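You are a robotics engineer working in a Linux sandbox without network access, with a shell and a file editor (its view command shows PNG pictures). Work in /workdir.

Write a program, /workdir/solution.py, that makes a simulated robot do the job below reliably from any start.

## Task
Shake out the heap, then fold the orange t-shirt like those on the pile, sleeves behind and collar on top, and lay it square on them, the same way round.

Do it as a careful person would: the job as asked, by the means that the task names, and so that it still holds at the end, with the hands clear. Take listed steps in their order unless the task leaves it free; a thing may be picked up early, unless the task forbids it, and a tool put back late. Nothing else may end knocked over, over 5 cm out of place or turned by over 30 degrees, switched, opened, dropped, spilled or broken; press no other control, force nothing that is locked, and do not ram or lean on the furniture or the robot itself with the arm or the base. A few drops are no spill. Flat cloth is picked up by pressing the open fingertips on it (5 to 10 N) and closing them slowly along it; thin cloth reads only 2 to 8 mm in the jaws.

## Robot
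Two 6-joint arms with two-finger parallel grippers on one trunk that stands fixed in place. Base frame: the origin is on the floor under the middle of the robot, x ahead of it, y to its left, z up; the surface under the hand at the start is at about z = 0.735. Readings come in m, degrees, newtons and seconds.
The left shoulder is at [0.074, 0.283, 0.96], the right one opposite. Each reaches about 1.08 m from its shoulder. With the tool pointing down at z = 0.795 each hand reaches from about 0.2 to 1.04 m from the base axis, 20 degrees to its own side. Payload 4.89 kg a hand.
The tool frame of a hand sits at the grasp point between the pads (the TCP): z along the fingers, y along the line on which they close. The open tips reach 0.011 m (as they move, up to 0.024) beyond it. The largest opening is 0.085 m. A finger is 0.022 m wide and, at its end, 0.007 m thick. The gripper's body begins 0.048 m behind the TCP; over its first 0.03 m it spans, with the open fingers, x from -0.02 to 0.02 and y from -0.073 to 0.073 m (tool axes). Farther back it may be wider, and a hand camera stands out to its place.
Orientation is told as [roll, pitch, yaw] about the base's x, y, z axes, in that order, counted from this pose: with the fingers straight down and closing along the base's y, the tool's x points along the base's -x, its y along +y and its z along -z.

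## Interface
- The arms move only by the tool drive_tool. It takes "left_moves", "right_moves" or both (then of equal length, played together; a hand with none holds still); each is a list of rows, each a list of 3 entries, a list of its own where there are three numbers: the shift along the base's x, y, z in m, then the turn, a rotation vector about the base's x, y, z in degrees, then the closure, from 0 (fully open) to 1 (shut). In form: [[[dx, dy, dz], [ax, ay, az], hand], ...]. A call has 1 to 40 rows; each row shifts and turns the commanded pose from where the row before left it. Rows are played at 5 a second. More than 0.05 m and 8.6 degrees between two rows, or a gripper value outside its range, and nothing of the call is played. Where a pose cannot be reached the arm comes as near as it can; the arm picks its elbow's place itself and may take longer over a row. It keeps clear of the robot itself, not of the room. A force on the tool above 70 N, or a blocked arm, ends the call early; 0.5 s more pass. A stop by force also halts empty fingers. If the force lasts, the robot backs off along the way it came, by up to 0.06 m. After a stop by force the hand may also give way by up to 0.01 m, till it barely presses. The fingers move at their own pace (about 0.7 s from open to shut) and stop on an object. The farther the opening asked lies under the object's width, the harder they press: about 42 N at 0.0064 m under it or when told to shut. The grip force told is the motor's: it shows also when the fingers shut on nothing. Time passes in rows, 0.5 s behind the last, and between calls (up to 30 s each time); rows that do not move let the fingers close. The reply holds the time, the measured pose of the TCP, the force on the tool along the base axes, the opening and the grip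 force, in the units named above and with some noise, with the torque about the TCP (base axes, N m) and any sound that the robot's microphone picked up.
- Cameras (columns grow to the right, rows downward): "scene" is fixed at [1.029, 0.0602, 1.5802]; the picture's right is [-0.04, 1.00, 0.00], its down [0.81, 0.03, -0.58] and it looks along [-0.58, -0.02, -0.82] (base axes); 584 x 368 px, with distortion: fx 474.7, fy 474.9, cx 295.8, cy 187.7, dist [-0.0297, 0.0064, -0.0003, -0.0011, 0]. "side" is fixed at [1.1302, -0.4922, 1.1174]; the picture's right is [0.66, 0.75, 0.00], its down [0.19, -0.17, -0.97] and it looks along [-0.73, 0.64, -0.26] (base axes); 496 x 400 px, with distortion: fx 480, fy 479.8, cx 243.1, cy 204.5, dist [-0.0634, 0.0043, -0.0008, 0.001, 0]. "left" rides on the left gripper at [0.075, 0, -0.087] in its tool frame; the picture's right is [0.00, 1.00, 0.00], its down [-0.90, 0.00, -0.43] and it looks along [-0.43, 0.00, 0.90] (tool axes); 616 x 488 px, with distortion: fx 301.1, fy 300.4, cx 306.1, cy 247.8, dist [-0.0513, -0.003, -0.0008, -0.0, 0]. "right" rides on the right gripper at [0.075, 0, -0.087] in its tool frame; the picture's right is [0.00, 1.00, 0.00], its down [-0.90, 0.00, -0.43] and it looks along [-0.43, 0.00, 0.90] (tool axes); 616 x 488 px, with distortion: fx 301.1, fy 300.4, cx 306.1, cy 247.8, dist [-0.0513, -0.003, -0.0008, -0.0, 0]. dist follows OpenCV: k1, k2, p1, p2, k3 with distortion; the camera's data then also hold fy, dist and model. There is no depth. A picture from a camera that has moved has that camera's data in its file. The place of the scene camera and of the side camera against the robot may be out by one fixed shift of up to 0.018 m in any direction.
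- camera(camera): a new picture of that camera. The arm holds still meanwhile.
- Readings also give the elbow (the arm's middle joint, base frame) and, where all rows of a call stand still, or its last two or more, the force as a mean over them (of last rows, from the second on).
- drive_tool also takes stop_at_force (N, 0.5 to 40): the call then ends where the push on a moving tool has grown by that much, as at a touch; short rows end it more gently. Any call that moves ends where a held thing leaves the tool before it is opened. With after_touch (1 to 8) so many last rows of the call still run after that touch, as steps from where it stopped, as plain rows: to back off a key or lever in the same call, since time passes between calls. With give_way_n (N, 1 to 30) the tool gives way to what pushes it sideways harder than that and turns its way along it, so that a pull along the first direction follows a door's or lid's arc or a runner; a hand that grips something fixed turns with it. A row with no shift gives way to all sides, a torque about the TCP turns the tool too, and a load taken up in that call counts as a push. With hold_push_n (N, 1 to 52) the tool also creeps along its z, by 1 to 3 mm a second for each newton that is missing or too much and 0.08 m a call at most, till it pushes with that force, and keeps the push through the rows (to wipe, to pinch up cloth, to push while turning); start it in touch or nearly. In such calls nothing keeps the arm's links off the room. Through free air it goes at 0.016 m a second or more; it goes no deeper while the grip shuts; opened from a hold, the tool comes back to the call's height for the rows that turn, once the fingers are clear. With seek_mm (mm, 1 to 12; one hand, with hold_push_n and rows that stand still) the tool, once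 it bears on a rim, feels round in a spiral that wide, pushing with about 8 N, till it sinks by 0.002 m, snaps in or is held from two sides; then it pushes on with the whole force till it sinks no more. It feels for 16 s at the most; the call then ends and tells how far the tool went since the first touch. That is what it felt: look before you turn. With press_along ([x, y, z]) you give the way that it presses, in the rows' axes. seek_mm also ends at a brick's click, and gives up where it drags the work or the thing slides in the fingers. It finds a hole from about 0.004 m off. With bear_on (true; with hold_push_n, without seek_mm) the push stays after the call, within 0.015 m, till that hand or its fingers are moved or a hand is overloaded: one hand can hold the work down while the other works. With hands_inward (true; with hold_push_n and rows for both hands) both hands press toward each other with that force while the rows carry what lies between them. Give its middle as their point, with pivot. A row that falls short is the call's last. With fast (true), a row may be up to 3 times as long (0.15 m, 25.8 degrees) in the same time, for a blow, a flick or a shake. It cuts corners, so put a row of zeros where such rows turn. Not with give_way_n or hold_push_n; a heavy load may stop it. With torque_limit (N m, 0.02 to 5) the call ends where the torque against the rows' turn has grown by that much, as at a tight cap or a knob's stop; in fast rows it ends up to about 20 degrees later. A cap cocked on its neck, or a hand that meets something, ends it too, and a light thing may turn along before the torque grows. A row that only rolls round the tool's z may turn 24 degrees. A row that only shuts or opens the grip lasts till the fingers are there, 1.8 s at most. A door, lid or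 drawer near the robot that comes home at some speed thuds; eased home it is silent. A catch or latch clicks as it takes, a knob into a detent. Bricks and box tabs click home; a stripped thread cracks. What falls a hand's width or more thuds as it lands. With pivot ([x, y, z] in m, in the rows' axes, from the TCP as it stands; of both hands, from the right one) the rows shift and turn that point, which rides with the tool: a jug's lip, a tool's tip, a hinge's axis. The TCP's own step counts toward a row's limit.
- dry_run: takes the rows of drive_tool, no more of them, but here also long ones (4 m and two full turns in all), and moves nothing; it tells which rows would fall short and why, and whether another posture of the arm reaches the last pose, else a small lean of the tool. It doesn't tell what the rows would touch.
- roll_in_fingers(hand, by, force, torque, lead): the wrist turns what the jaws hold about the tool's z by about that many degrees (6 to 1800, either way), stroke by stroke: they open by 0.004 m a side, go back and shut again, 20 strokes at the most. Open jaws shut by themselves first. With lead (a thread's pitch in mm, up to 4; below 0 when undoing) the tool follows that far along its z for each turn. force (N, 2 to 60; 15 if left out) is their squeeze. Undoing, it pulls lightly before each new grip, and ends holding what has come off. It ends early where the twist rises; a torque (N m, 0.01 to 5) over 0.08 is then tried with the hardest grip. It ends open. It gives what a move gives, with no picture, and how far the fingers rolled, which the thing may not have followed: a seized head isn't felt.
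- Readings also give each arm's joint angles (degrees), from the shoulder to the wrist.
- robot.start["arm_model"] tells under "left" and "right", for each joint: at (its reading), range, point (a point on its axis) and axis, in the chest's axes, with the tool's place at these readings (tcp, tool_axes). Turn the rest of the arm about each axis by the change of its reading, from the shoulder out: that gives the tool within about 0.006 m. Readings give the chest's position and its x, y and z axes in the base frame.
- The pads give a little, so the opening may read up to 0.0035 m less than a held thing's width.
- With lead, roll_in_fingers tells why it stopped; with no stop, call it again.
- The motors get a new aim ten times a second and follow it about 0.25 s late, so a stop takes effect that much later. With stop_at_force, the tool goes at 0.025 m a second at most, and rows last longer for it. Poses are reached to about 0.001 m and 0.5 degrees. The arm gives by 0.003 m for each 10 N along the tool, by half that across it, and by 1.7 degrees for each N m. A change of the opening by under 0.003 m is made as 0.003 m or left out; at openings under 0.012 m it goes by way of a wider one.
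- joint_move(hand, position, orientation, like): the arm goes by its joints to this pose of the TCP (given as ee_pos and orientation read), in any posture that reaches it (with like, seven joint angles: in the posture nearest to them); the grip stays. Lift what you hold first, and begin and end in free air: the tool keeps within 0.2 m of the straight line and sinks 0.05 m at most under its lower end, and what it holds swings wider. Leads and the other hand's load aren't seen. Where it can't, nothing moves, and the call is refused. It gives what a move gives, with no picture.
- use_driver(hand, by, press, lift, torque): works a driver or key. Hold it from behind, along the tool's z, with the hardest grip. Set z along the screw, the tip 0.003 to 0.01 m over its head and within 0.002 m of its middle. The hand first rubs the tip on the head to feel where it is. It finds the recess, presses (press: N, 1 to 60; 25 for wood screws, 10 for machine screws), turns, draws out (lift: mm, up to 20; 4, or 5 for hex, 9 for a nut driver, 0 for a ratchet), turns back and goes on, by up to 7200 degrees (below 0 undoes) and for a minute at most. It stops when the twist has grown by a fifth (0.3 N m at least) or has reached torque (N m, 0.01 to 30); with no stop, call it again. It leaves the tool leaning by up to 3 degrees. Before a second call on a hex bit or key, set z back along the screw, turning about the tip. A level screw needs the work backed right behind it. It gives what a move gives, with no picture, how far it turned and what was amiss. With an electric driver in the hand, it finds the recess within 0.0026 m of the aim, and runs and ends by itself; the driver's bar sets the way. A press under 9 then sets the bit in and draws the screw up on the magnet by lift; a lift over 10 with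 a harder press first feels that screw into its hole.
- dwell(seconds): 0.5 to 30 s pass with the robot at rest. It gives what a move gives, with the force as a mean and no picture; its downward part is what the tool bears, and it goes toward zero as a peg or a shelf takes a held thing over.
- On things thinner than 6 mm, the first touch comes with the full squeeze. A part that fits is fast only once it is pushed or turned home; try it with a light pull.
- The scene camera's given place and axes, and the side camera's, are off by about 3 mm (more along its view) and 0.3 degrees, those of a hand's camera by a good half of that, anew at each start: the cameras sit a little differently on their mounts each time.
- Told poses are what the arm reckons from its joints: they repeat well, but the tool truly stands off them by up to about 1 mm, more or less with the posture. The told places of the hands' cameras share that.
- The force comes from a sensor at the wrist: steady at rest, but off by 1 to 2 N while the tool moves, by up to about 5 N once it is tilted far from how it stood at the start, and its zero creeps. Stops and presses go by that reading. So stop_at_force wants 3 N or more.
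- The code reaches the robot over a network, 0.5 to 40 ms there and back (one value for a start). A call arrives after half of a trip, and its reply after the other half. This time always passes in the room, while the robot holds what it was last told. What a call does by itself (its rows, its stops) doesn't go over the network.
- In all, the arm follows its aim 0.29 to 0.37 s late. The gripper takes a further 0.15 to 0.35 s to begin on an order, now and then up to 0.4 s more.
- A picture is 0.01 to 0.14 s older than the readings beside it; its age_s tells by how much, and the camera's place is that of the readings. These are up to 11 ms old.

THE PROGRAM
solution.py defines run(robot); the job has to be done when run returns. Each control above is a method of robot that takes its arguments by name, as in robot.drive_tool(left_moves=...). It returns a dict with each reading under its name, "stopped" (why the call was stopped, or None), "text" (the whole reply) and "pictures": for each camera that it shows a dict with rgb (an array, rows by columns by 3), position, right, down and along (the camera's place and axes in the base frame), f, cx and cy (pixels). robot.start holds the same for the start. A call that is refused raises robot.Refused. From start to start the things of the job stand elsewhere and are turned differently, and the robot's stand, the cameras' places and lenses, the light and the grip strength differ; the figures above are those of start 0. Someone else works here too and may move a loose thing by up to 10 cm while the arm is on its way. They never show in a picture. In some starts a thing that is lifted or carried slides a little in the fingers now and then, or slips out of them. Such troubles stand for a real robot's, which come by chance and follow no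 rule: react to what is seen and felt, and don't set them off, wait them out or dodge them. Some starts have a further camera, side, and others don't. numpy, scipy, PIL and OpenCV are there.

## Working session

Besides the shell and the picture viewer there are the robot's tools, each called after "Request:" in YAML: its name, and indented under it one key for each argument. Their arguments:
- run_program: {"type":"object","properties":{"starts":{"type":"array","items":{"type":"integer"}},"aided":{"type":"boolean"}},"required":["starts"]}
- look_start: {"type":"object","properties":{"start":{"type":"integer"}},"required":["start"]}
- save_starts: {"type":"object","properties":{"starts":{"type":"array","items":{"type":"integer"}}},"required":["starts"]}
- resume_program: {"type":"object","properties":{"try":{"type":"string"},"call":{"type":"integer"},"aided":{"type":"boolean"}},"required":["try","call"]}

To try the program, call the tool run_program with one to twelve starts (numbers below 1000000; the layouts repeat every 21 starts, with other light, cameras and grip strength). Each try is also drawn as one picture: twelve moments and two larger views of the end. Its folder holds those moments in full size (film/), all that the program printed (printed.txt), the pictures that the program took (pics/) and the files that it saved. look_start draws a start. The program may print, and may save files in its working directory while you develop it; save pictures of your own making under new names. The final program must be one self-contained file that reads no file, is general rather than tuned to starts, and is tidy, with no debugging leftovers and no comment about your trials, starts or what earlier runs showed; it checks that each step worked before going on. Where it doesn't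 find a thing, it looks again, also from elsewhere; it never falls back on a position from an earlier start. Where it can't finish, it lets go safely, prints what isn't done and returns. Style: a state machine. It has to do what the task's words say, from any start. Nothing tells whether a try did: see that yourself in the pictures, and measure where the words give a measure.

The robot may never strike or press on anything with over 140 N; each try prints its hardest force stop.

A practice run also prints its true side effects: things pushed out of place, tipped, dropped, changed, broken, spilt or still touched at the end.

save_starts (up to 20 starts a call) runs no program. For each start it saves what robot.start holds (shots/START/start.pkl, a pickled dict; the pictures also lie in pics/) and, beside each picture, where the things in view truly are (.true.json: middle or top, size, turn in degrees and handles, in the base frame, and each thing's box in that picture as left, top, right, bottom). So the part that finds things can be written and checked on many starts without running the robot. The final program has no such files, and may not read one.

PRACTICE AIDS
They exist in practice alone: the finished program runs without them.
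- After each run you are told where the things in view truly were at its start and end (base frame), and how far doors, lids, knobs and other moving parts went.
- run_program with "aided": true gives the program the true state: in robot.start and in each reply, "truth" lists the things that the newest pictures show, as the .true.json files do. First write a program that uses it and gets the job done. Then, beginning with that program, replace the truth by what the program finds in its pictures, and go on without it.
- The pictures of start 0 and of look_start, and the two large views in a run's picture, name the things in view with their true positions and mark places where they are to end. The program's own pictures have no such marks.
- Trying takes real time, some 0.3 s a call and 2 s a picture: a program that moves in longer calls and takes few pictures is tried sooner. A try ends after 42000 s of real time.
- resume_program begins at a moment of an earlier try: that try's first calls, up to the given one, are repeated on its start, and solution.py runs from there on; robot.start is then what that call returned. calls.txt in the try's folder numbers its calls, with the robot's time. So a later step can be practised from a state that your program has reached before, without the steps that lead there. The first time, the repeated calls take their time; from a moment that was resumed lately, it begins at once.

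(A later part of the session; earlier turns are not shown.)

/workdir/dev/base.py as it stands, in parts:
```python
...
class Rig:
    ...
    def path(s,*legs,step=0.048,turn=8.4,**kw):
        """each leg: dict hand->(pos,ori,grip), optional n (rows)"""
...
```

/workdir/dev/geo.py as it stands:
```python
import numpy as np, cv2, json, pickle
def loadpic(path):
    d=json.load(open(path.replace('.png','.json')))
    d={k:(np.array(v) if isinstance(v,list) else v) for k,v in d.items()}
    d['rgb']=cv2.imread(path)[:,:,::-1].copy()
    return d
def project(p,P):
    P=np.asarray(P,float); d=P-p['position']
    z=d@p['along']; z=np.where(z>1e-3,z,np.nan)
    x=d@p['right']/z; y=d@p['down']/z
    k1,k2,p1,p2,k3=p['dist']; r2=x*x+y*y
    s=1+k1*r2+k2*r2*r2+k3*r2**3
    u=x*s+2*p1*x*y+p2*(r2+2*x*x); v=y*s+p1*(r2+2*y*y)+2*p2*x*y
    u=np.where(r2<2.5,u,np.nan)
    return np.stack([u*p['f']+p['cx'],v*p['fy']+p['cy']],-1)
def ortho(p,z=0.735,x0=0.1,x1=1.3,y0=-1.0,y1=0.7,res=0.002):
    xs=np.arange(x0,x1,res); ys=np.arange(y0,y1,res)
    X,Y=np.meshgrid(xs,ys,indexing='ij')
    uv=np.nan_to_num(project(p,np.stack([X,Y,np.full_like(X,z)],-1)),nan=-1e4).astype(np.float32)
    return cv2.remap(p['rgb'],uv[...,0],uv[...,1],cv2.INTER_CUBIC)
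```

Request:
run_program:
  starts: [21,22,23,24,25,26,27,28,29,30]
  aided: true

```text
start 21: the program ran to its end; ended at 7 s after 7 calls; force stops 0; side effects: none; picture: runs/009_start21/film.png
truly, at the start (base frame, m): orange t-shirt middle [0.716, -0.04, 0.767], its own corners (two of the hem, then the upper outer ends) [[0.717, 0.039, 0.736], [0.72, -0.033, 0.736], [0.614, -0.082, 0.736], [0.797, 0.009, 0.736]], the middle of its top edge [0.687, -0.122, 0.74], 21% lying open; folded blue t-shirt middle [0.527, -0.364, 0.766], turned -86.0 degrees; folded grey t-shirt middle [0.532, -0.366, 0.745], turned -87.0 degrees
truly, at the end (base frame, m): orange t-shirt middle [0.716, -0.04, 0.767], its own corners (two of the hem, then the upper outer ends) [[0.717, 0.039, 0.736], [0.72, -0.033, 0.736], [0.614, -0.082, 0.736], [0.797, 0.009, 0.736]], the middle of its top edge [0.687, -0.122, 0.74], 21% lying open
t=1.7 r2 l[0.6201, 0.1498, 1.2398][0.1, 9.7, -0.1] F[-0.8, 0.8, -0.3] o0.0851 g0.1 r[0.5492, -0.3501, 1.2399][0.0, 9.8, 0.0] F[0.3, -0.3, 0.0] o0.0851 g0.1
cam left {'centre': [0.716, -0.04, 0.767], 'top_z': 0.846, 'own_corners': [[0.717, 0.039, 0.736], [0.72, -0.033, 0.736], [0.614, -0.082, 0.736], [0.797, 0.009, 0.736]], 'lies_open': 0.21, 'neck': [0.687, -0.122, 0.74]}
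cam right {'centre': [0.716, -0.04, 0.767], 'top_z': 0.846, 'own_corners': [[0.717, 0.039, 0.736], [0.72, -0.033, 0.736], [0.614, -0.082, 0.736], [0.797, 0.009, 0.736]], 'lies_open': 0.21, 'neck': [0.687, -0.122, 0.74]}
t=4.3 r3 l[0.5998, 0.3494, 1.1496][0.0, 9.8, 0.0] F[-0.2, 0.2, 0.0] o0.0851 g0.1 r[0.5867, -0.3645, 1.0592][-0.1, 10.0, 0.0] F[0.6, -1.0, -0.3] o0.0851 g0.1
cam right {'centre': [0.716, -0.04, 0.767], 'top_z': 0.846, 'own_corners': [[0.717, 0.039, 0.736], [0.72, -0.033, 0.736], [0.614, -0.082, 0.736], [0.797, 0.009, 0.736]], 'lies_open': 0.21, 'neck': [0.687, -0.122, 0.74]}
[('orange t-shirt', [0.716, -0.04, 0.767], None), ('folded blue t-shirt', [0.527, -0.364, 0.766], -86.0), ('folded grey t-shirt', [0.532, -0.366, 0.745], -87.0)]
t=6.8 r3 r[0.7755, -0.0396, 1.0391][-0.2, 9.9, 0.0] F[0.2, -0.6, 0.4] o0.0851 g0.1
cam right {'centre': [0.716, -0.04, 0.767], 'top_z': 0.846, 'own_corners': [[0.717, 0.039, 0.736], [0.72, -0.033, 0.736], [0.614, -0.082, 0.736], [0.797, 0.009, 0.736]], 'lies_open': 0.21, 'neck': [0.687, -0.122, 0.74]}
[('orange t-shirt', [0.716, -0.04, 0.767], None)]

start 22: the program ran to its end; ended at 7 s after 7 calls; force stops 0; side effects: none; picture: runs/009_start22/film.png
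truly, at the start (base frame, m): orange t-shirt middle [0.569, -0.038, 0.767], its own corners (two of the hem, then the upper outer ends) [[0.541, 0.036, 0.736], [0.57, -0.031, 0.736], [0.49, -0.115, 0.736], [0.626, 0.037, 0.736]], the middle of its top edge [0.572, -0.125, 0.74], 21% lying open; folded blue t-shirt middle [0.414, -0.33, 0.766], turned -68.0 degrees; folded grey t-shirt middle [0.417, -0.334, 0.745], turned -70.0 degrees
truly, at the end (base frame, m): orange t-shirt middle [0.569, -0.038, 0.767], its own corners (two of the hem, then the upper outer ends) [[0.541, 0.036, 0.736], [0.57, -0.031, 0.736], [0.49, -0.115, 0.736], [0.626, 0.037, 0.736]], the middle of its top edge [0.572, -0.125, 0.74], 21% lying open
t=1.7 r2 l[0.6198, 0.1497, 1.2394][0.0, 9.9, 0.0] F[-0.8, 0.0, -0.4] o0.0853 g0.0 r[0.5498, -0.3501, 1.2398][0.1, 9.8, 0.0] F[0.0, 0.5, 0.2] o0.0853 g0.0
cam left {'centre': [0.569, -0.038, 0.767], 'top_z': 0.846, 'own_corners': [[0.541, 0.036, 0.736], [0.57, -0.031, 0.736], [0.49, -0.115, 0.736], [0.626, 0.037, 0.736]], 'lies_open': 0.21, 'neck': [0.572, -0.125, 0.74]}
cam right {'centre': [0.569, -0.038, 0.767], 'top_z': 0.846, 'own_corners': [[0.541, 0.036, 0.736], [0.57, -0.031, 0.736], [0.49, -0.115, 0.736], [0.626, 0.037, 0.736]], 'lies_open': 0.21, 'neck': [0.572, -0.125, 0.74]}
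t=4.3 r3 l[0.5998, 0.3502, 1.15][0.0, 10.0, 0.0] F[0.6, -0.5, -0.4] o0.0853 g0.0 r[0.4742, -0.3299, 1.0598][0.1, 10.0, 0.0] F[0.0, 0.5, 0.2] o0.0853 g0.0
cam right {'centre': [0.569, -0.038, 0.767], 'top_z': 0.846, 'own_corners': [[0.541, 0.036, 0.736], [0.57, -0.031, 0.736], [0.49, -0.115, 0.736], [0.626, 0.037, 0.736]], 'lies_open': 0.21, 'neck': [0.572, -0.125, 0.74]}
[('orange t-shirt', [0.569, -0.038, 0.767], None), ('folded blue t-shirt', [0.414, -0.33, 0.766], -68.0), ('folded grey t-shirt', [0.417, -0.334, 0.745], -70.0)]
t=6.5 r2 r[0.6289, -0.0382, 1.0387][0.0, 10.1, 0.1] F[1.0, 0.6, 0.1] o0.0853 g0.0
cam right {'centre': [0.569, -0.038, 0.767], 'top_z': 0.846, 'own_corners': [[0.541, 0.036, 0.736], [0.57, -0.031, 0.736], [0.49, -0.115, 0.736], [0.626, 0.037, 0.736]], 'lies_open': 0.21, 'neck': [0.572, -0.125, 0.74]}
[('orange t-shirt', [0.569, -0.038, 0.767], None)]

start 23: the program ran to its end; ended at 6 s after 7 calls; force stops 0; side effects: none; picture: runs/009_start23/film.png
truly, at the start (base frame, m): orange t-shirt middle [0.57, -0.034, 0.767], its own corners (two of the hem, then the upper outer ends) [[0.588, 0.044, 0.736], [0.575, -0.028, 0.736], [0.461, -0.053, 0.736], [0.66, -0.003, 0.736]], the middle of its top edge [0.524, -0.107, 0.74], 21% lying open; folded blue t-shirt middle [0.358, -0.414, 0.766], turned -82.0 degrees; folded grey t-shirt middle [0.362, -0.413, 0.745], turned -83.0 degrees
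truly, at the end (base frame, m): orange t-shirt middle [0.57, -0.034, 0.767], its own corners (two of the hem, then the upper outer ends) [[0.588, 0.044, 0.736], [0.575, -0.028, 0.736], [0.461, -0.053, 0.736], [0.66, -0.003, 0.736]], the middle of its top edge [0.524, -0.107, 0.74], 21% lying open
t=1.6 r2 l[0.6194, 0.1502, 1.2398][0.2, 9.9, 0.0] F[0.1, 0.1, -0.7] o0.0851 g0.0 r[0.55, -0.3498, 1.2401][-0.1, 9.9, -0.1] F[-0.1, 0.6, -0.6] o0.0851 g0.0
cam left {'centre': [0.57, -0.034, 0.767], 'top_z': 0.846, 'own_corners': [[0.588, 0.044, 0.736], [0.575, -0.028, 0.736], [0.461, -0.053, 0.736], [0.66, -0.003, 0.736]], 'lies_open': 0.21, 'neck': [0.524, -0.107, 0.74]}
cam right {'centre': [0.57, -0.034, 0.767], 'top_z': 0.846, 'own_corners': [[0.588, 0.044, 0.736], [0.575, -0.028, 0.736], [0.461, -0.053, 0.736], [0.66, -0.003, 0.736]], 'lies_open': 0.21, 'neck': [0.524, -0.107, 0.74]}
t=3.3 r2 l[0.5994, 0.3502, 1.1497][-0.1, 10.1, 0.0] F[0.6, -0.7, 0.1] o0.0851 g0.0 r[0.4185, -0.4138, 1.0598][0.0, 10.1, -0.1] F[1.1, 0.3, -0.3] o0.0851 g0.0
cam right {'centre': [0.57, -0.034, 0.767], 'top_z': 0.846, 'own_corners': [[0.588, 0.044, 0.736], [0.575, -0.028, 0.736], [0.461, -0.053, 0.736], [0.66, -0.003, 0.736]], 'lies_open': 0.21, 'neck': [0.524, -0.107, 0.74]}
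[('orange t-shirt', [0.57, -0.034, 0.767], None), ('folded blue t-shirt', [0.358, -0.414, 0.766], -82.0), ('folded grey t-shirt', [0.362, -0.413, 0.745], -83.0)]
t=5.9 r3 r[0.6294, -0.0326, 1.0402][-0.4, 10.2, -0.1] F[0.1, -0.4, -0.4] o0.0851 g0.1
cam right {'centre': [0.57, -0.034, 0.767], 'top_z': 0.846, 'own_corners': [[0.588, 0.044, 0.736], [0.575, -0.028, 0.736], [0.461, -0.053, 0.736], [0.66, -0.003, 0.736]], 'lies_open': 0.21, 'neck': [0.524, -0.107, 0.74]}
[('orange t-shirt', [0.57, -0.034, 0.767], None)]

start 24: the program ran to its end; ended at 7 s after 7 calls; force stops 0; side effects: none; picture: runs/009_start24/film.png
truly, at the start (base frame, m): orange t-shirt middle [0.664, 0.061, 0.767], its own corners (two of the hem, then the upper outer ends) [[0.64, 0.137, 0.736], [0.666, 0.069, 0.736], [0.58, -0.011, 0.736], [0.725, 0.133, 0.736]], the middle of its top edge [0.662, -0.026, 0.74], 21% lying open; folded blue t-shirt middle [0.452, -0.362, 0.766], turned -85.0 degrees; folded grey t-shirt middle [0.457, -0.364, 0.745], turned -86.0 degrees
truly, at the end (base frame, m): orange t-shirt middle [0.664, 0.061, 0.767], its own corners (two of the hem, then the upper outer ends) [[0.64, 0.137, 0.736], [0.666, 0.069, 0.736], [0.58, -0.011, 0.736], [0.725, 0.133, 0.736]], the middle of its top edge [0.662, -0.026, 0.74], 21% lying open
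t=2.0 r2 l[0.6197, 0.1499, 1.2401][0.0, 9.8, 0.0] F[0.6, -0.1, 0.8] o0.0853 g0.1 r[0.55, -0.3502, 1.2408][0.2, 9.9, 0.0] F[-0.1, 0.8, -0.2] o0.0853 g0.1
cam left {'centre': [0.664, 0.061, 0.767], 'top_z': 0.846, 'own_corners': [[0.64, 0.137, 0.736], [0.666, 0.069, 0.736], [0.58, -0.011, 0.736], [0.725, 0.133, 0.736]], 'lies_open': 0.21, 'neck': [0.662, -0.026, 0.74]}
cam right {'centre': [0.664, 0.061, 0.767], 'top_z': 0.846, 'own_corners': [[0.64, 0.137, 0.736], [0.666, 0.069, 0.736], [0.58, -0.011, 0.736], [0.725, 0.133, 0.736]], 'lies_open': 0.21, 'neck': [0.662, -0.026, 0.74]}
t=3.7 r2 l[0.5994, 0.3502, 1.1502][-0.3, 10.0, 0.0] F[0.4, -0.4, 0.8] o0.0853 g0.0 r[0.512, -0.3619, 1.0601][0.2, 10.2, 0.0] F[0.2, 0.0, 0.1] o0.0853 g0.1
cam right {'centre': [0.664, 0.061, 0.767], 'top_z': 0.846, 'own_corners': [[0.64, 0.137, 0.736], [0.666, 0.069, 0.736], [0.58, -0.011, 0.736], [0.725, 0.133, 0.736]], 'lies_open': 0.21, 'neck': [0.662, -0.026, 0.74]}
[('orange t-shirt', [0.664, 0.061, 0.767], None), ('folded blue t-shirt', [0.452, -0.362, 0.766], -85.0), ('folded grey t-shirt', [0.457, -0.364, 0.745], -86.0)]
t=6.6 r3 r[0.7242, 0.0617, 1.0399][0.2, 10.0, 0.0] F[0.6, 0.6, -0.8] o0.0853 g0.0
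cam right {'centre': [0.664, 0.061, 0.767], 'top_z': 0.846, 'own_corners': [[0.64, 0.137, 0.736], [0.666, 0.069, 0.736], [0.58, -0.011, 0.736], [0.725, 0.133, 0.736]], 'lies_open': 0.21, 'neck': [0.662, -0.026, 0.74]}
[('orange t-shirt', [0.664, 0.061, 0.767], None)]

start 25: the program ran to its end; ended at 6 s after 7 calls; force stops 0; side effects: none; picture: runs/009_start25/film.png
truly, at the start (base frame, m): orange t-shirt middle [0.582, -0.082, 0.767], its own corners (two of the hem, then the upper outer ends) [[0.605, -0.006, 0.736], [0.587, -0.077, 0.736], [0.472, -0.095, 0.736], [0.673, -0.057, 0.736]], the middle of its top edge [0.532, -0.153, 0.74], 21% lying open; folded blue t-shirt middle [0.433, -0.364, 0.766], turned -73.0 degrees; folded grey t-shirt middle [0.437, -0.366, 0.745], turned -74.0 degrees
truly, at the end (base frame, m): orange t-shirt middle [0.582, -0.082, 0.767], its own corners (two of the hem, then the upper outer ends) [[0.605, -0.006, 0.736], [0.587, -0.077, 0.736], [0.472, -0.095, 0.736], [0.673, -0.057, 0.736]], the middle of its top edge [0.532, -0.153, 0.74], 21% lying open; folded blue t-shirt middle [0.433, -0.364, 0.766], turned -73.0 degrees
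t=1.9 r2 l[0.6205, 0.1501, 1.2404][-0.1, 9.8, 0.0] F[-0.6, 0.0, 0.3] o0.085 g0.0 r[0.5498, -0.3498, 1.2404][0.1, 9.7, 0.1] F[-0.2, -0.3, -0.7] o0.085 g0.0
cam left {'centre': [0.582, -0.082, 0.767], 'top_z': 0.846, 'own_corners': [[0.605, -0.006, 0.736], [0.587, -0.077, 0.736], [0.472, -0.095, 0.736], [0.673, -0.057, 0.736]], 'lies_open': 0.21, 'neck': [0.532, -0.153, 0.74]}
cam right {'centre': [0.582, -0.082, 0.767], 'top_z': 0.846, 'own_corners': [[0.605, -0.006, 0.736], [0.587, -0.077, 0.736], [0.472, -0.095, 0.736], [0.673, -0.057, 0.736]], 'lies_open': 0.21, 'neck': [0.532, -0.153, 0.74]}
t=3.8 r2 l[0.6002, 0.3504, 1.1497][-0.2, 9.9, 0.0] F[-0.7, 0.2, 0.8] o0.085 g0.1 r[0.4927, -0.3637, 1.0599][0.1, 9.9, 0.1] F[0.4, -0.6, 0.1] o0.085 g0.0
cam right {'centre': [0.582, -0.082, 0.767], 'top_z': 0.846, 'own_corners': [[0.605, -0.006, 0.736], [0.587, -0.077, 0.736], [0.472, -0.095, 0.736], [0.673, -0.057, 0.736]], 'lies_open': 0.21, 'neck': [0.532, -0.153, 0.74]}
[('orange t-shirt', [0.582, -0.082, 0.767], None), ('folded blue t-shirt', [0.433, -0.364, 0.766], -73.0), ('folded grey t-shirt', [0.437, -0.366, 0.745], -74.0)]
t=6.1 r3 r[0.6418, -0.0816, 1.0393][0.0, 9.9, 0.1] F[-0.3, -0.2, -0.1] o0.085 g0.1
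cam right {'centre': [0.582, -0.082, 0.767], 'top_z': 0.846, 'own_corners': [[0.605, -0.006, 0.736], [0.587, -0.077, 0.736], [0.472, -0.095, 0.736], [0.673, -0.057, 0.736]], 'lies_open': 0.21, 'neck': [0.532, -0.153, 0.74]}
[('orange t-shirt', [0.582, -0.082, 0.767], None), ('folded blue t-shirt', [0.433, -0.364, 0.766], -73.0)]

start 26: the program ran to its end; ended at 8 s after 7 calls; force stops 0; side effects: none; picture: runs/009_start26/film.png
truly, at the start (base frame, m): orange t-shirt middle [0.621, -0.002, 0.767], its own corners (two of the hem, then the upper outer ends) [[0.599, 0.074, 0.736], [0.623, 0.005, 0.736], [0.535, -0.072, 0.736], [0.684, 0.068, 0.736]], the middle of its top edge [0.617, -0.089, 0.74], 21% lying open; folded blue t-shirt middle [0.441, -0.456, 0.766], turned -117.0 degrees; folded grey t-shirt middle [0.438, -0.456, 0.745], turned -118.0 degrees
truly, at the end (base frame, m): orange t-shirt middle [0.621, -0.002, 0.767], its own corners (two of the hem, then the upper outer ends) [[0.599, 0.074, 0.736], [0.623, 0.005, 0.736], [0.535, -0.072, 0.736], [0.684, 0.068, 0.736]], the middle of its top edge [0.617, -0.089, 0.74], 21% lying open
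t=2.1 r2 l[0.6203, 0.1502, 1.2404][0.2, 10.1, 0.0] F[-0.3, -0.1, 0.2] o0.0852 g0.1 r[0.5498, -0.3499, 1.2409][0.0, 9.8, 0.0] F[-0.5, -0.6, -0.1] o0.0852 g0.0
cam left {'centre': [0.621, -0.002, 0.767], 'top_z': 0.846, 'own_corners': [[0.599, 0.074, 0.736], [0.623, 0.005, 0.736], [0.535, -0.072, 0.736], [0.684, 0.068, 0.736]], 'lies_open': 0.21, 'neck': [0.617, -0.089, 0.74]}
cam right {'centre': [0.621, -0.002, 0.767], 'top_z': 0.846, 'own_corners': [[0.599, 0.074, 0.736], [0.623, 0.005, 0.736], [0.535, -0.072, 0.736], [0.684, 0.068, 0.736]], 'lies_open': 0.21, 'neck': [0.617, -0.089, 0.74]}
t=3.8 r2 l[0.5996, 0.3506, 1.1501][0.0, 10.1, 0.0] F[-0.4, -0.1, -0.2] o0.0852 g0.1 r[0.501, -0.4562, 1.0606][0.1, 9.9, 0.1] F[0.0, -1.4, -0.2] o0.0852 g0.1
cam right {'centre': [0.621, -0.002, 0.767], 'top_z': 0.846, 'own_corners': [[0.599, 0.074, 0.736], [0.623, 0.005, 0.736], [0.535, -0.072, 0.736], [0.684, 0.068, 0.736]], 'lies_open': 0.21, 'neck': [0.617, -0.089, 0.74]}
[('orange t-shirt', [0.621, -0.002, 0.767], None), ('folded blue t-shirt', [0.441, -0.456, 0.766], -117.0), ('folded grey t-shirt', [0.438, -0.456, 0.745], -118.0)]
t=7.6 r4 r[0.6812, -0.002, 1.0406][0.0, 9.9, 0.1] F[-0.4, -0.9, -0.3] o0.0852 g0.0
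cam right {'centre': [0.621, -0.002, 0.767], 'top_z': 0.846, 'own_corners': [[0.599, 0.074, 0.736], [0.623, 0.005, 0.736], [0.535, -0.072, 0.736], [0.684, 0.068, 0.736]], 'lies_open': 0.21, 'neck': [0.617, -0.089, 0.74]}
[('orange t-shirt', [0.621, -0.002, 0.767], None)]

start 27: the program ran to its end; ended at 7 s after 7 calls; force stops 0; side effects: none; picture: runs/009_start27/film.png
truly, at the start (base frame, m): orange t-shirt middle [0.52, 0.031, 0.767], its own corners (two of the hem, then the upper outer ends) [[0.523, 0.11, 0.736], [0.524, 0.037, 0.736], [0.417, -0.008, 0.736], [0.602, 0.078, 0.736]], the middle of its top edge [0.489, -0.05, 0.74], 21% lying open; folded blue t-shirt middle [0.371, -0.345, 0.766], turned -74.0 degrees; folded grey t-shirt middle [0.375, -0.345, 0.745], turned -75.0 degrees
truly, at the end (base frame, m): orange t-shirt middle [0.52, 0.031, 0.767], its own corners (two of the hem, then the upper outer ends) [[0.523, 0.11, 0.736], [0.524, 0.037, 0.736], [0.417, -0.008, 0.736], [0.602, 0.078, 0.736]], the middle of its top edge [0.489, -0.05, 0.74], 21% lying open
t=1.7 r2 l[0.6204, 0.1497, 1.2398][0.0, 9.8, 0.0] F[-0.3, 0.0, 0.1] o0.0851 g0.0 r[0.5496, -0.3502, 1.2393][0.1, 9.7, 0.1] F[-0.7, 0.4, 0.4] o0.0851 g0.1
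cam left {'centre': [0.52, 0.031, 0.767], 'top_z': 0.846, 'own_corners': [[0.523, 0.11, 0.736], [0.524, 0.037, 0.736], [0.417, -0.008, 0.736], [0.602, 0.078, 0.736]], 'lies_open': 0.21, 'neck': [0.489, -0.05, 0.74]}
cam right {'centre': [0.52, 0.031, 0.767], 'top_z': 0.846, 'own_corners': [[0.523, 0.11, 0.736], [0.524, 0.037, 0.736], [0.417, -0.008, 0.736], [0.602, 0.078, 0.736]], 'lies_open': 0.21, 'neck': [0.489, -0.05, 0.74]}
t=4.3 r3 l[0.6007, 0.349, 1.15][0.0, 9.9, 0.0] F[-0.5, -0.5, 0.7] o0.0851 g0.1 r[0.4306, -0.3448, 1.0595][0.2, 9.9, 0.2] F[0.3, -1.0, 0.2] o0.0851 g0.0
cam right {'centre': [0.52, 0.031, 0.767], 'top_z': 0.846, 'own_corners': [[0.523, 0.11, 0.736], [0.524, 0.037, 0.736], [0.417, -0.008, 0.736], [0.602, 0.078, 0.736]], 'lies_open': 0.21, 'neck': [0.489, -0.05, 0.74]}
[('orange t-shirt', [0.52, 0.031, 0.767], None), ('folded blue t-shirt', [0.371, -0.345, 0.766], -74.0), ('folded grey t-shirt', [0.375, -0.345, 0.745], -75.0)]
t=6.8 r3 r[0.5796, 0.0315, 1.0396][-0.1, 10.0, 0.1] F[-0.7, -0.5, 0.9] o0.0851 g0.1
cam right {'centre': [0.52, 0.031, 0.767], 'top_z': 0.846, 'own_corners': [[0.523, 0.11, 0.736], [0.524, 0.037, 0.736], [0.417, -0.008, 0.736], [0.602, 0.078, 0.736]], 'lies_open': 0.21, 'neck': [0.489, -0.05, 0.74]}
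[('orange t-shirt', [0.52, 0.031, 0.767], None)]

start 28: the program ran to its end; ended at 7 s after 7 calls; force stops 0; side effects: none; picture: runs/009_start28/film.png
truly, at the start (base frame, m): orange t-shirt middle [0.791, -0.29, 0.767], its own corners (two of the hem, then the upper outer ends) [[0.798, -0.211, 0.736], [0.795, -0.284, 0.736], [0.686, -0.325, 0.736], [0.875, -0.248, 0.736]], the middle of its top edge [0.756, -0.37, 0.74], 21% lying open; folded blue t-shirt middle [0.591, -0.693, 0.766], turned -104.0 degrees; folded grey t-shirt middle [0.59, -0.701, 0.745], turned -105.0 degrees
truly, at the end (base frame, m): orange t-shirt middle [0.791, -0.29, 0.767], its own corners (two of the hem, then the upper outer ends) [[0.798, -0.211, 0.736], [0.795, -0.284, 0.736], [0.686, -0.325, 0.736], [0.875, -0.248, 0.736]], the middle of its top edge [0.756, -0.37, 0.74], 21% lying open
t=1.9 r2 l[0.6199, 0.1506, 1.2402][0.0, 9.9, 0.0] F[0.2, -0.3, -0.5] o0.085 g0.0 r[0.5496, -0.3502, 1.2406][-0.2, 9.8, 0.0] F[-1.2, 0.0, -0.2] o0.085 g0.0
cam left {'centre': [0.791, -0.29, 0.767], 'top_z': 0.846, 'own_corners': [[0.798, -0.211, 0.736], [0.795, -0.284, 0.736], [0.686, -0.325, 0.736], [0.875, -0.248, 0.736]], 'lies_open': 0.21, 'neck': [0.756, -0.37, 0.74]}
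cam right {'centre': [0.791, -0.29, 0.767], 'top_z': 0.846, 'own_corners': [[0.798, -0.211, 0.736], [0.795, -0.284, 0.736], [0.686, -0.325, 0.736], [0.875, -0.248, 0.736]], 'lies_open': 0.21, 'neck': [0.756, -0.37, 0.74]}
t=4.5 r3 l[0.6002, 0.3501, 1.1502][0.0, 10.0, 0.0] F[0.4, -0.5, -1.5] o0.085 g0.1 r[0.6507, -0.6936, 1.0608][0.1, 10.0, 0.0] F[-0.3, 0.8, 0.7] o0.085 g0.1
cam right {'centre': [0.791, -0.29, 0.767], 'top_z': 0.846, 'own_corners': [[0.798, -0.211, 0.736], [0.795, -0.284, 0.736], [0.686, -0.325, 0.736], [0.875, -0.248, 0.736]], 'lies_open': 0.21, 'neck': [0.756, -0.37, 0.74]}
[('orange t-shirt', [0.791, -0.29, 0.767], None), ('folded blue t-shirt', [0.591, -0.693, 0.766], -104.0), ('folded grey t-shirt', [0.59, -0.701, 0.745], -105.0)]
t=7.2 r3 r[0.8503, -0.2892, 1.041][-0.1, 9.9, 0.0] F[-1.0, 0.3, 0.1] o0.085 g0.1
cam right {'centre': [0.791, -0.29, 0.767], 'top_z': 0.846, 'own_corners': [[0.798, -0.211, 0.736], [0.795, -0.284, 0.736], [0.686, -0.325, 0.736], [0.875, -0.248, 0.736]], 'lies_open': 0.21, 'neck': [0.756, -0.37, 0.74]}
[('orange t-shirt', [0.791, -0.29, 0.767], None)]

start 29: the program ran to its end; ended at 6 s after 7 calls; force stops 0; side effects: none; picture: runs/009_start29/film.png
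truly, at the start (base frame, m): orange t-shirt middle [0.726, 0.048, 0.767], its own corners (two of the hem, then the upper outer ends) [[0.725, 0.127, 0.736], [0.73, 0.054, 0.736], [0.626, 0.002, 0.736], [0.805, 0.099, 0.736]], the middle of its top edge [0.7, -0.035, 0.74], 20% lying open; folded blue t-shirt middle [0.534, -0.225, 0.766], turned -77.0 degrees; folded grey t-shirt middle [0.538, -0.223, 0.745], turned -79.0 degrees
truly, at the end (base frame, m): orange t-shirt middle [0.726, 0.048, 0.767], its own corners (two of the hem, then the upper outer ends) [[0.725, 0.127, 0.736], [0.73, 0.054, 0.736], [0.626, 0.002, 0.736], [0.805, 0.099, 0.736]], the middle of its top edge [0.7, -0.035, 0.74], 20% lying open; folded blue t-shirt middle [0.534, -0.225, 0.766], turned -77.0 degrees; folded grey t-shirt middle [0.538, -0.223, 0.745], turned -79.0 degrees
t=2.1 r2 l[0.6193, 0.1495, 1.2399][0.1, 9.9, 0.0] F[0.1, 0.2, 0.5] o0.0853 g0.0 r[0.5498, -0.3497, 1.2403][-0.1, 9.9, 0.0] F[0.3, 0.4, -0.2] o0.0853 g0.1
cam left {'centre': [0.726, 0.048, 0.767], 'top_z': 0.846, 'own_corners': [[0.725, 0.127, 0.736], [0.73, 0.054, 0.736], [0.626, 0.002, 0.736], [0.805, 0.099, 0.736]], 'lies_open': 0.2, 'neck': [0.7, -0.035, 0.74]}
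cam right {'centre': [0.726, 0.048, 0.767], 'top_z': 0.846, 'own_corners': [[0.725, 0.127, 0.736], [0.73, 0.054, 0.736], [0.626, 0.002, 0.736], [0.805, 0.099, 0.736]], 'lies_open': 0.2, 'neck': [0.7, -0.035, 0.74]}
t=3.9 r2 l[0.5995, 0.3501, 1.1494][0.0, 10.1, 0.0] F[0.1, -0.3, 0.6] o0.0853 g0.1 r[0.5936, -0.2249, 1.0606][-0.2, 10.1, 0.1] F[1.0, 0.5, 0.6] o0.0853 g0.0
cam right {'centre': [0.726, 0.048, 0.767], 'top_z': 0.846, 'own_corners': [[0.725, 0.127, 0.736], [0.73, 0.054, 0.736], [0.626, 0.002, 0.736], [0.805, 0.099, 0.736]], 'lies_open': 0.2, 'neck': [0.7, -0.035, 0.74]}
[('orange t-shirt', [0.726, 0.048, 0.767], None), ('folded blue t-shirt', [0.534, -0.225, 0.766], -77.0), ('folded grey t-shirt', [0.538, -0.223, 0.745], -79.0)]
t=6.2 r2 r[0.7573, 0.0088, 1.0418][0.0, 9.8, 0.0] F[0.6, 0.7, 0.1] o0.0853 g0.0 right hand out of reach, approached as far as the arm can: row 7 (row 7: joint 3 at its end (1 is at the shoulder); short by 0.049 m and 0.0 degrees)
cam right {'centre': [0.726, 0.048, 0.767], 'top_z': 0.846, 'own_corners': [[0.725, 0.127, 0.736], [0.73, 0.054, 0.736], [0.626, 0.002, 0.736], [0.805, 0.099, 0.736]], 'lies_open': 0.2, 'neck': [0.7, -0.035, 0.74]}
[('orange t-shirt', [0.726, 0.048, 0.767], None), ('folded blue t-shirt', [0.534, -0.225, 0.766], -77.0), ('folded grey t-shirt', [0.538, -0.223, 0.745], -79.0)]

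start 30: the program ran to its end; ended at 7 s after 7 calls; force stops 0; side effects: none; picture: runs/009_start30/film.png
truly, at the start (base frame, m): orange t-shirt middle [0.747, 0.008, 0.767], its own corners (two of the hem, then the upper outer ends) [[0.775, 0.083, 0.736], [0.753, 0.013, 0.736], [0.637, 0.003, 0.736], [0.84, 0.027, 0.736]], the middle of its top edge [0.693, -0.059, 0.74], 20% lying open; folded blue t-shirt middle [0.527, -0.263, 0.766], turned -101.0 degrees; folded grey t-shirt middle [0.527, -0.274, 0.745], turned -102.0 degrees
truly, at the end (base frame, m): orange t-shirt middle [0.747, 0.008, 0.767], its own corners (two of the hem, then the upper outer ends) [[0.775, 0.083, 0.736], [0.753, 0.013, 0.736], [0.637, 0.003, 0.736], [0.84, 0.027, 0.736]], the middle of its top edge [0.693, -0.059, 0.74], 20% lying open; folded blue t-shirt middle [0.527, -0.263, 0.766], turned -101.0 degrees
t=2.1 r2 l[0.6196, 0.1499, 1.2397][0.1, 9.8, 0.0] F[0.6, 0.4, 0.6] o0.0853 g0.0 r[0.5501, -0.3497, 1.2398][0.0, 9.9, -0.1] F[0.6, 0.1, -0.1] o0.0853 g0.1
cam left {'centre': [0.747, 0.008, 0.767], 'top_z': 0.846, 'own_corners': [[0.775, 0.083, 0.736], [0.753, 0.013, 0.736], [0.637, 0.003, 0.736], [0.84, 0.027, 0.736]], 'lies_open': 0.2, 'neck': [0.693, -0.059, 0.74]}
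cam right {'centre': [0.747, 0.008, 0.767], 'top_z': 0.846, 'own_corners': [[0.775, 0.083, 0.736], [0.753, 0.013, 0.736], [0.637, 0.003, 0.736], [0.84, 0.027, 0.736]], 'lies_open': 0.2, 'neck': [0.693, -0.059, 0.74]}
t=4.7 r3 l[0.6004, 0.3493, 1.1506][0.0, 9.9, 0.0] F[0.7, -0.5, 0.4] o0.0853 g0.1 r[0.587, -0.2623, 1.0597][0.0, 10.1, 0.0] F[0.8, -0.6, 0.5] o0.0853 g0.0
cam right {'centre': [0.747, 0.008, 0.767], 'top_z': 0.846, 'own_corners': [[0.775, 0.083, 0.736], [0.753, 0.013, 0.736], [0.637, 0.003, 0.736], [0.84, 0.027, 0.736]], 'lies_open': 0.2, 'neck': [0.693, -0.059, 0.74]}
[('orange t-shirt', [0.747, 0.008, 0.767], None), ('folded blue t-shirt', [0.527, -0.263, 0.766], -101.0), ('folded grey t-shirt', [0.527, -0.274, 0.745], -102.0)]
t=7.0 r3 r[0.7774, -0.0262, 1.0411][0.2, 9.7, 0.1] F[0.6, -0.4, -0.1] o0.0853 g0.2 right hand out of reach, approached as far as the arm can: row 8 (row 8: joint 3 at its end (1 is at the shoulder); short by 0.046 m and 0.0 degrees)
cam right {'centre': [0.747, 0.008, 0.767], 'top_z': 0.846, 'own_corners': [[0.775, 0.083, 0.736], [0.753, 0.013, 0.736], [0.637, 0.003, 0.736], [0.84, 0.027, 0.736]], 'lies_open': 0.2, 'neck': [0.693, -0.059, 0.74]}
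[('orange t-shirt', [0.747, 0.008, 0.767], None), ('folded blue t-shirt', [0.527, -0.263, 0.766], -101.0)]
```

```bash
cd /workdir; ls runs/009_start21/pics; cat > dev/t5.py <<'EOF'
import sys,glob; sys.path.insert(0,'dev')
from geo import *
ims=[]
for s in (21,22,25,28,30):
    fs=sorted(glob.glob(f'runs/009_start{s}/pics/*.png'))
    row=[cv2.resize(cv2.imread(f),(400,317)) for f in fs]
    ims.append(np.hstack(row))
cv2.imwrite('dev/o.png',np.vstack(ims))
EOF
python3 dev/t5.py
```

```text
000_left.json
000_left.png
000_right.json
000_right.png
000_scene.json
000_scene.png
000_side.json
000_side.png
002_left.json
002_left.png
003_right.json
003_right.png
005_right.json
005_right.png
008_right.json
008_right.png
```

View /workdir/dev/o.png

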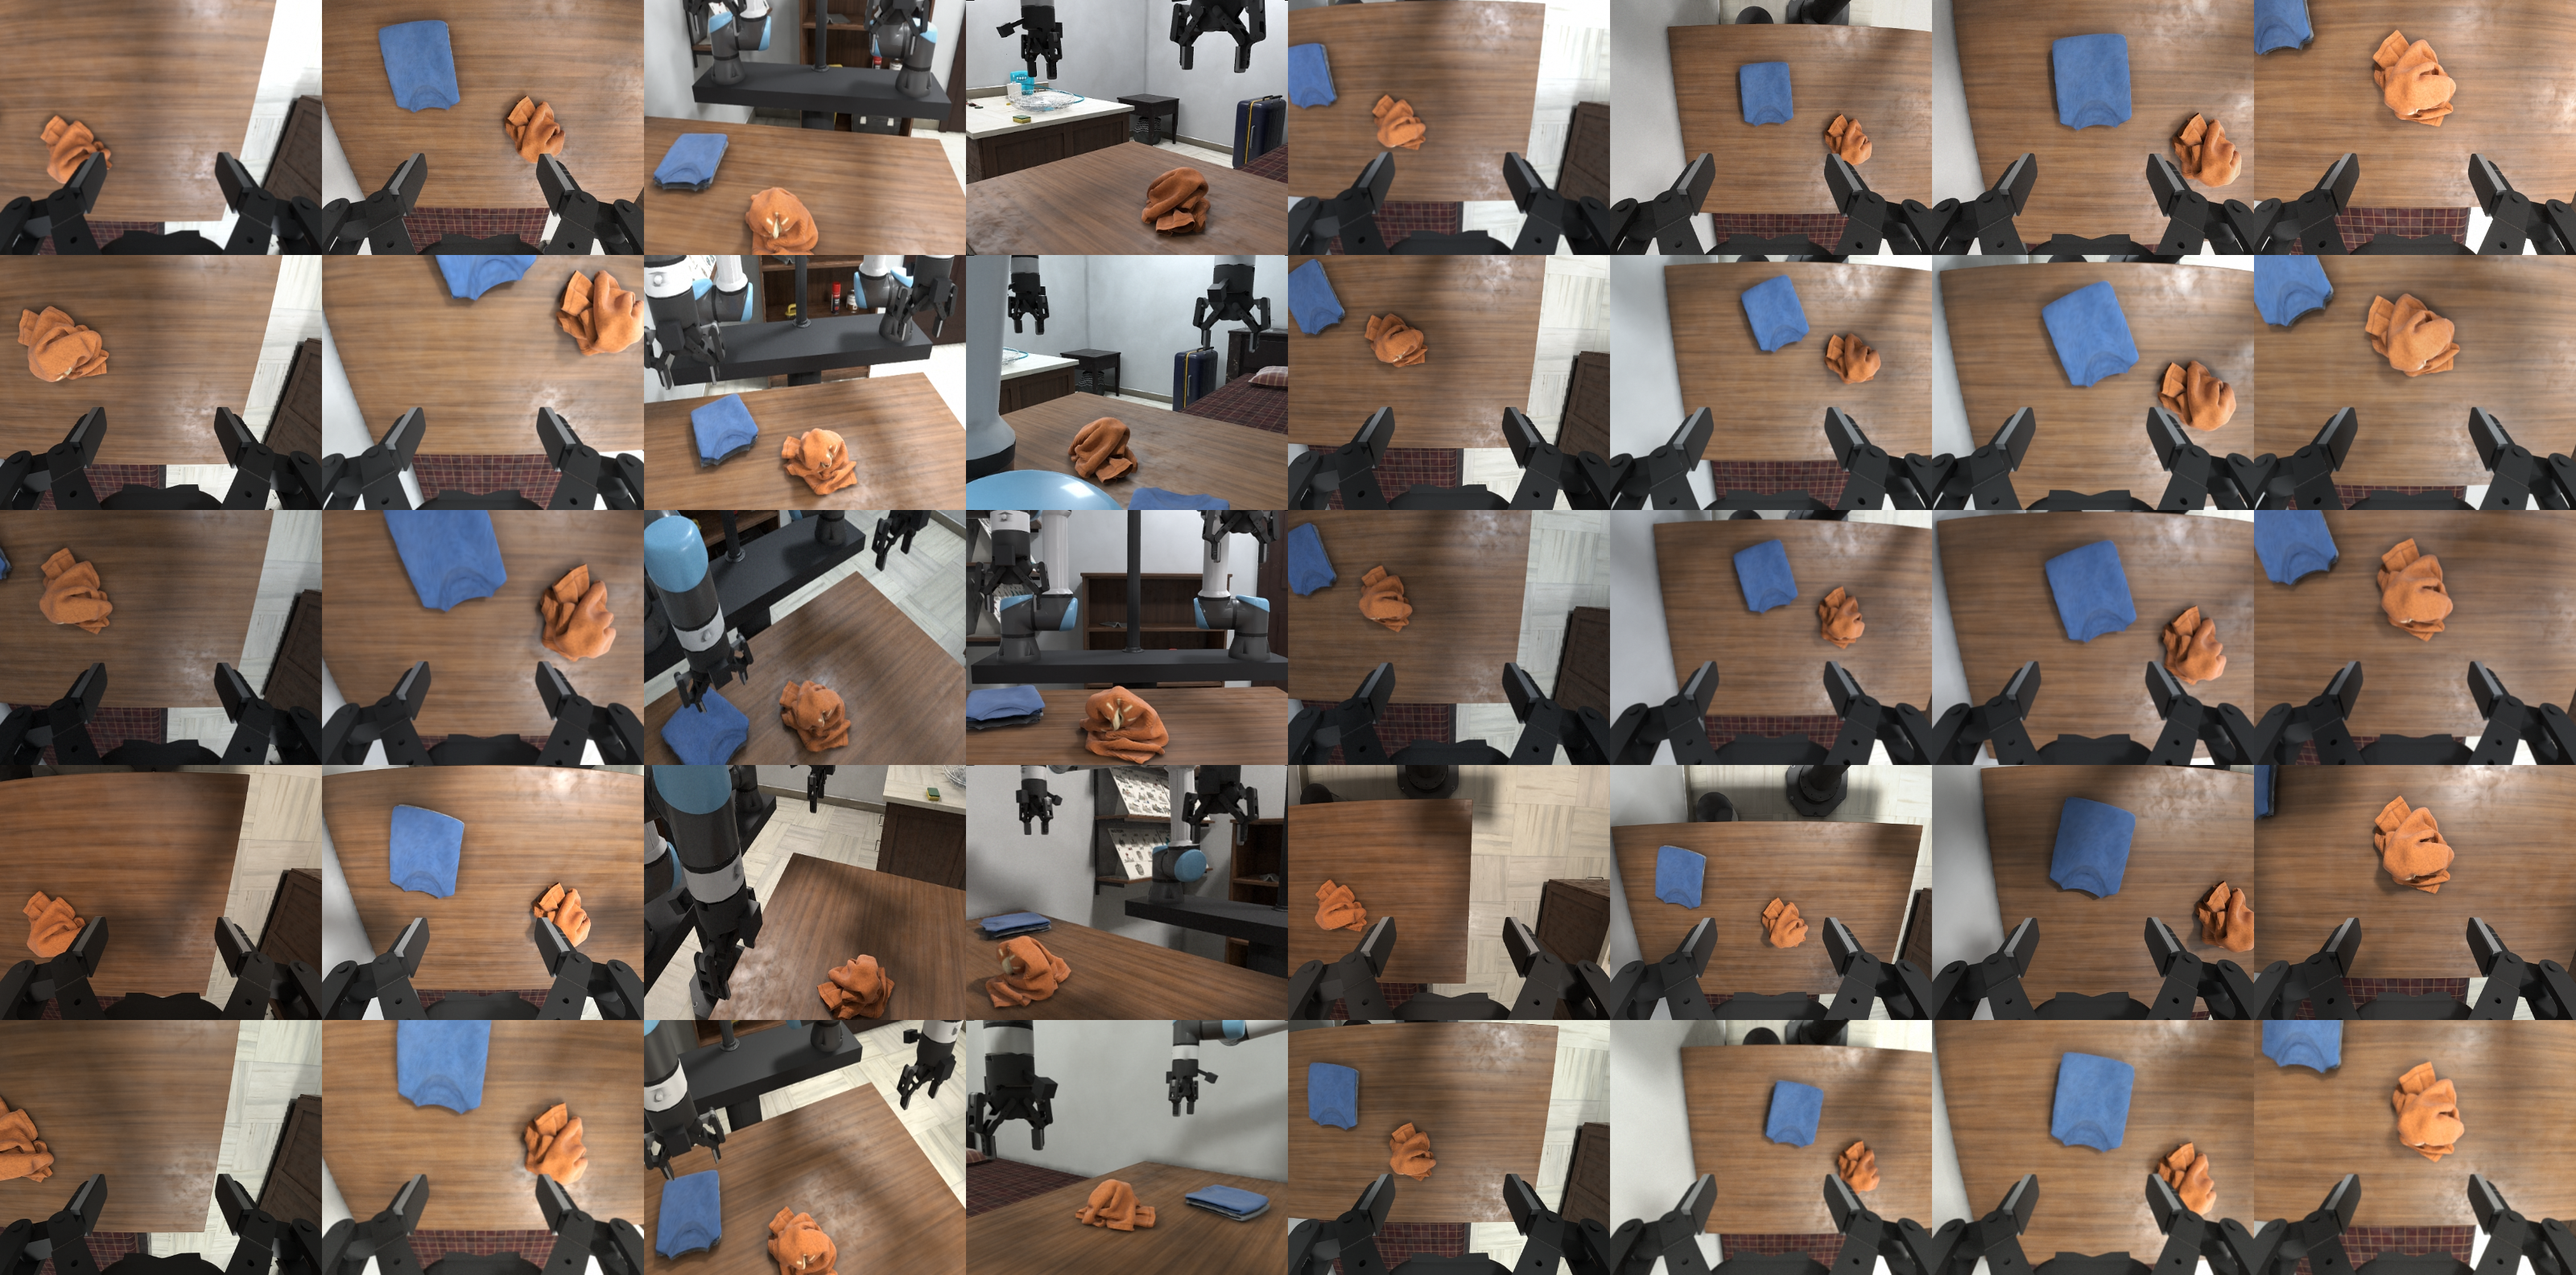

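```bash
cd /workdir; cat > dev/t5.py <<'EOF'
import sys,glob; sys.path.insert(0,'dev')
from geo import *
ims=[]
fs=[sorted(glob.glob(f'runs/009_start{s}/pics/*.png'))[-1] for s in range(21,31)]+[glob.glob(f'runs/009_start{s}/pics/002_left.png')[0] for s in (21,25,28)]+sorted(glob.glob('runs/008_start6/pics/*left.png'))[:1]+glob.glob('runs/003_start[02]/pics/*left.png')[-2:]
for f in fs:
    im=cv2.GaussianBlur(cv2.imread(f)[:,:,::-1].astype(np.float32),(0,0),1.0)[:300]
    L=np.log(im+4); a=L[...,0]-L[...,1]; b=L[...,1]-L[...,2]
    H=np.histogram2d(b.ravel(),a.ravel(),bins=150,range=[[0,0.9],[0,0.9]])[0]
    H=np.log1p(H); H=(H/H.max()*255).astype(np.uint8)[::-1]; H=cv2.applyColorMap(cv2.resize(H,(200,200)),cv2.COLORMAP_JET)
    s=cv2.applyColorMap(np.clip((a+b-0.4)/1.0*255,0,255).astype(np.uint8),cv2.COLORMAP_JET)
    ims.append(np.hstack([cv2.resize(s[:,150:450],(200,200)),H]))
while len(ims)%4: ims.append(ims[0]*0)
cv2.imwrite('dev/o.png',np.vstack([np.hstack(ims[i:i+4]) for i in range(0,len(ims),4)]))
EOF
python3 dev/t5.py
```

```text
(no output)
```

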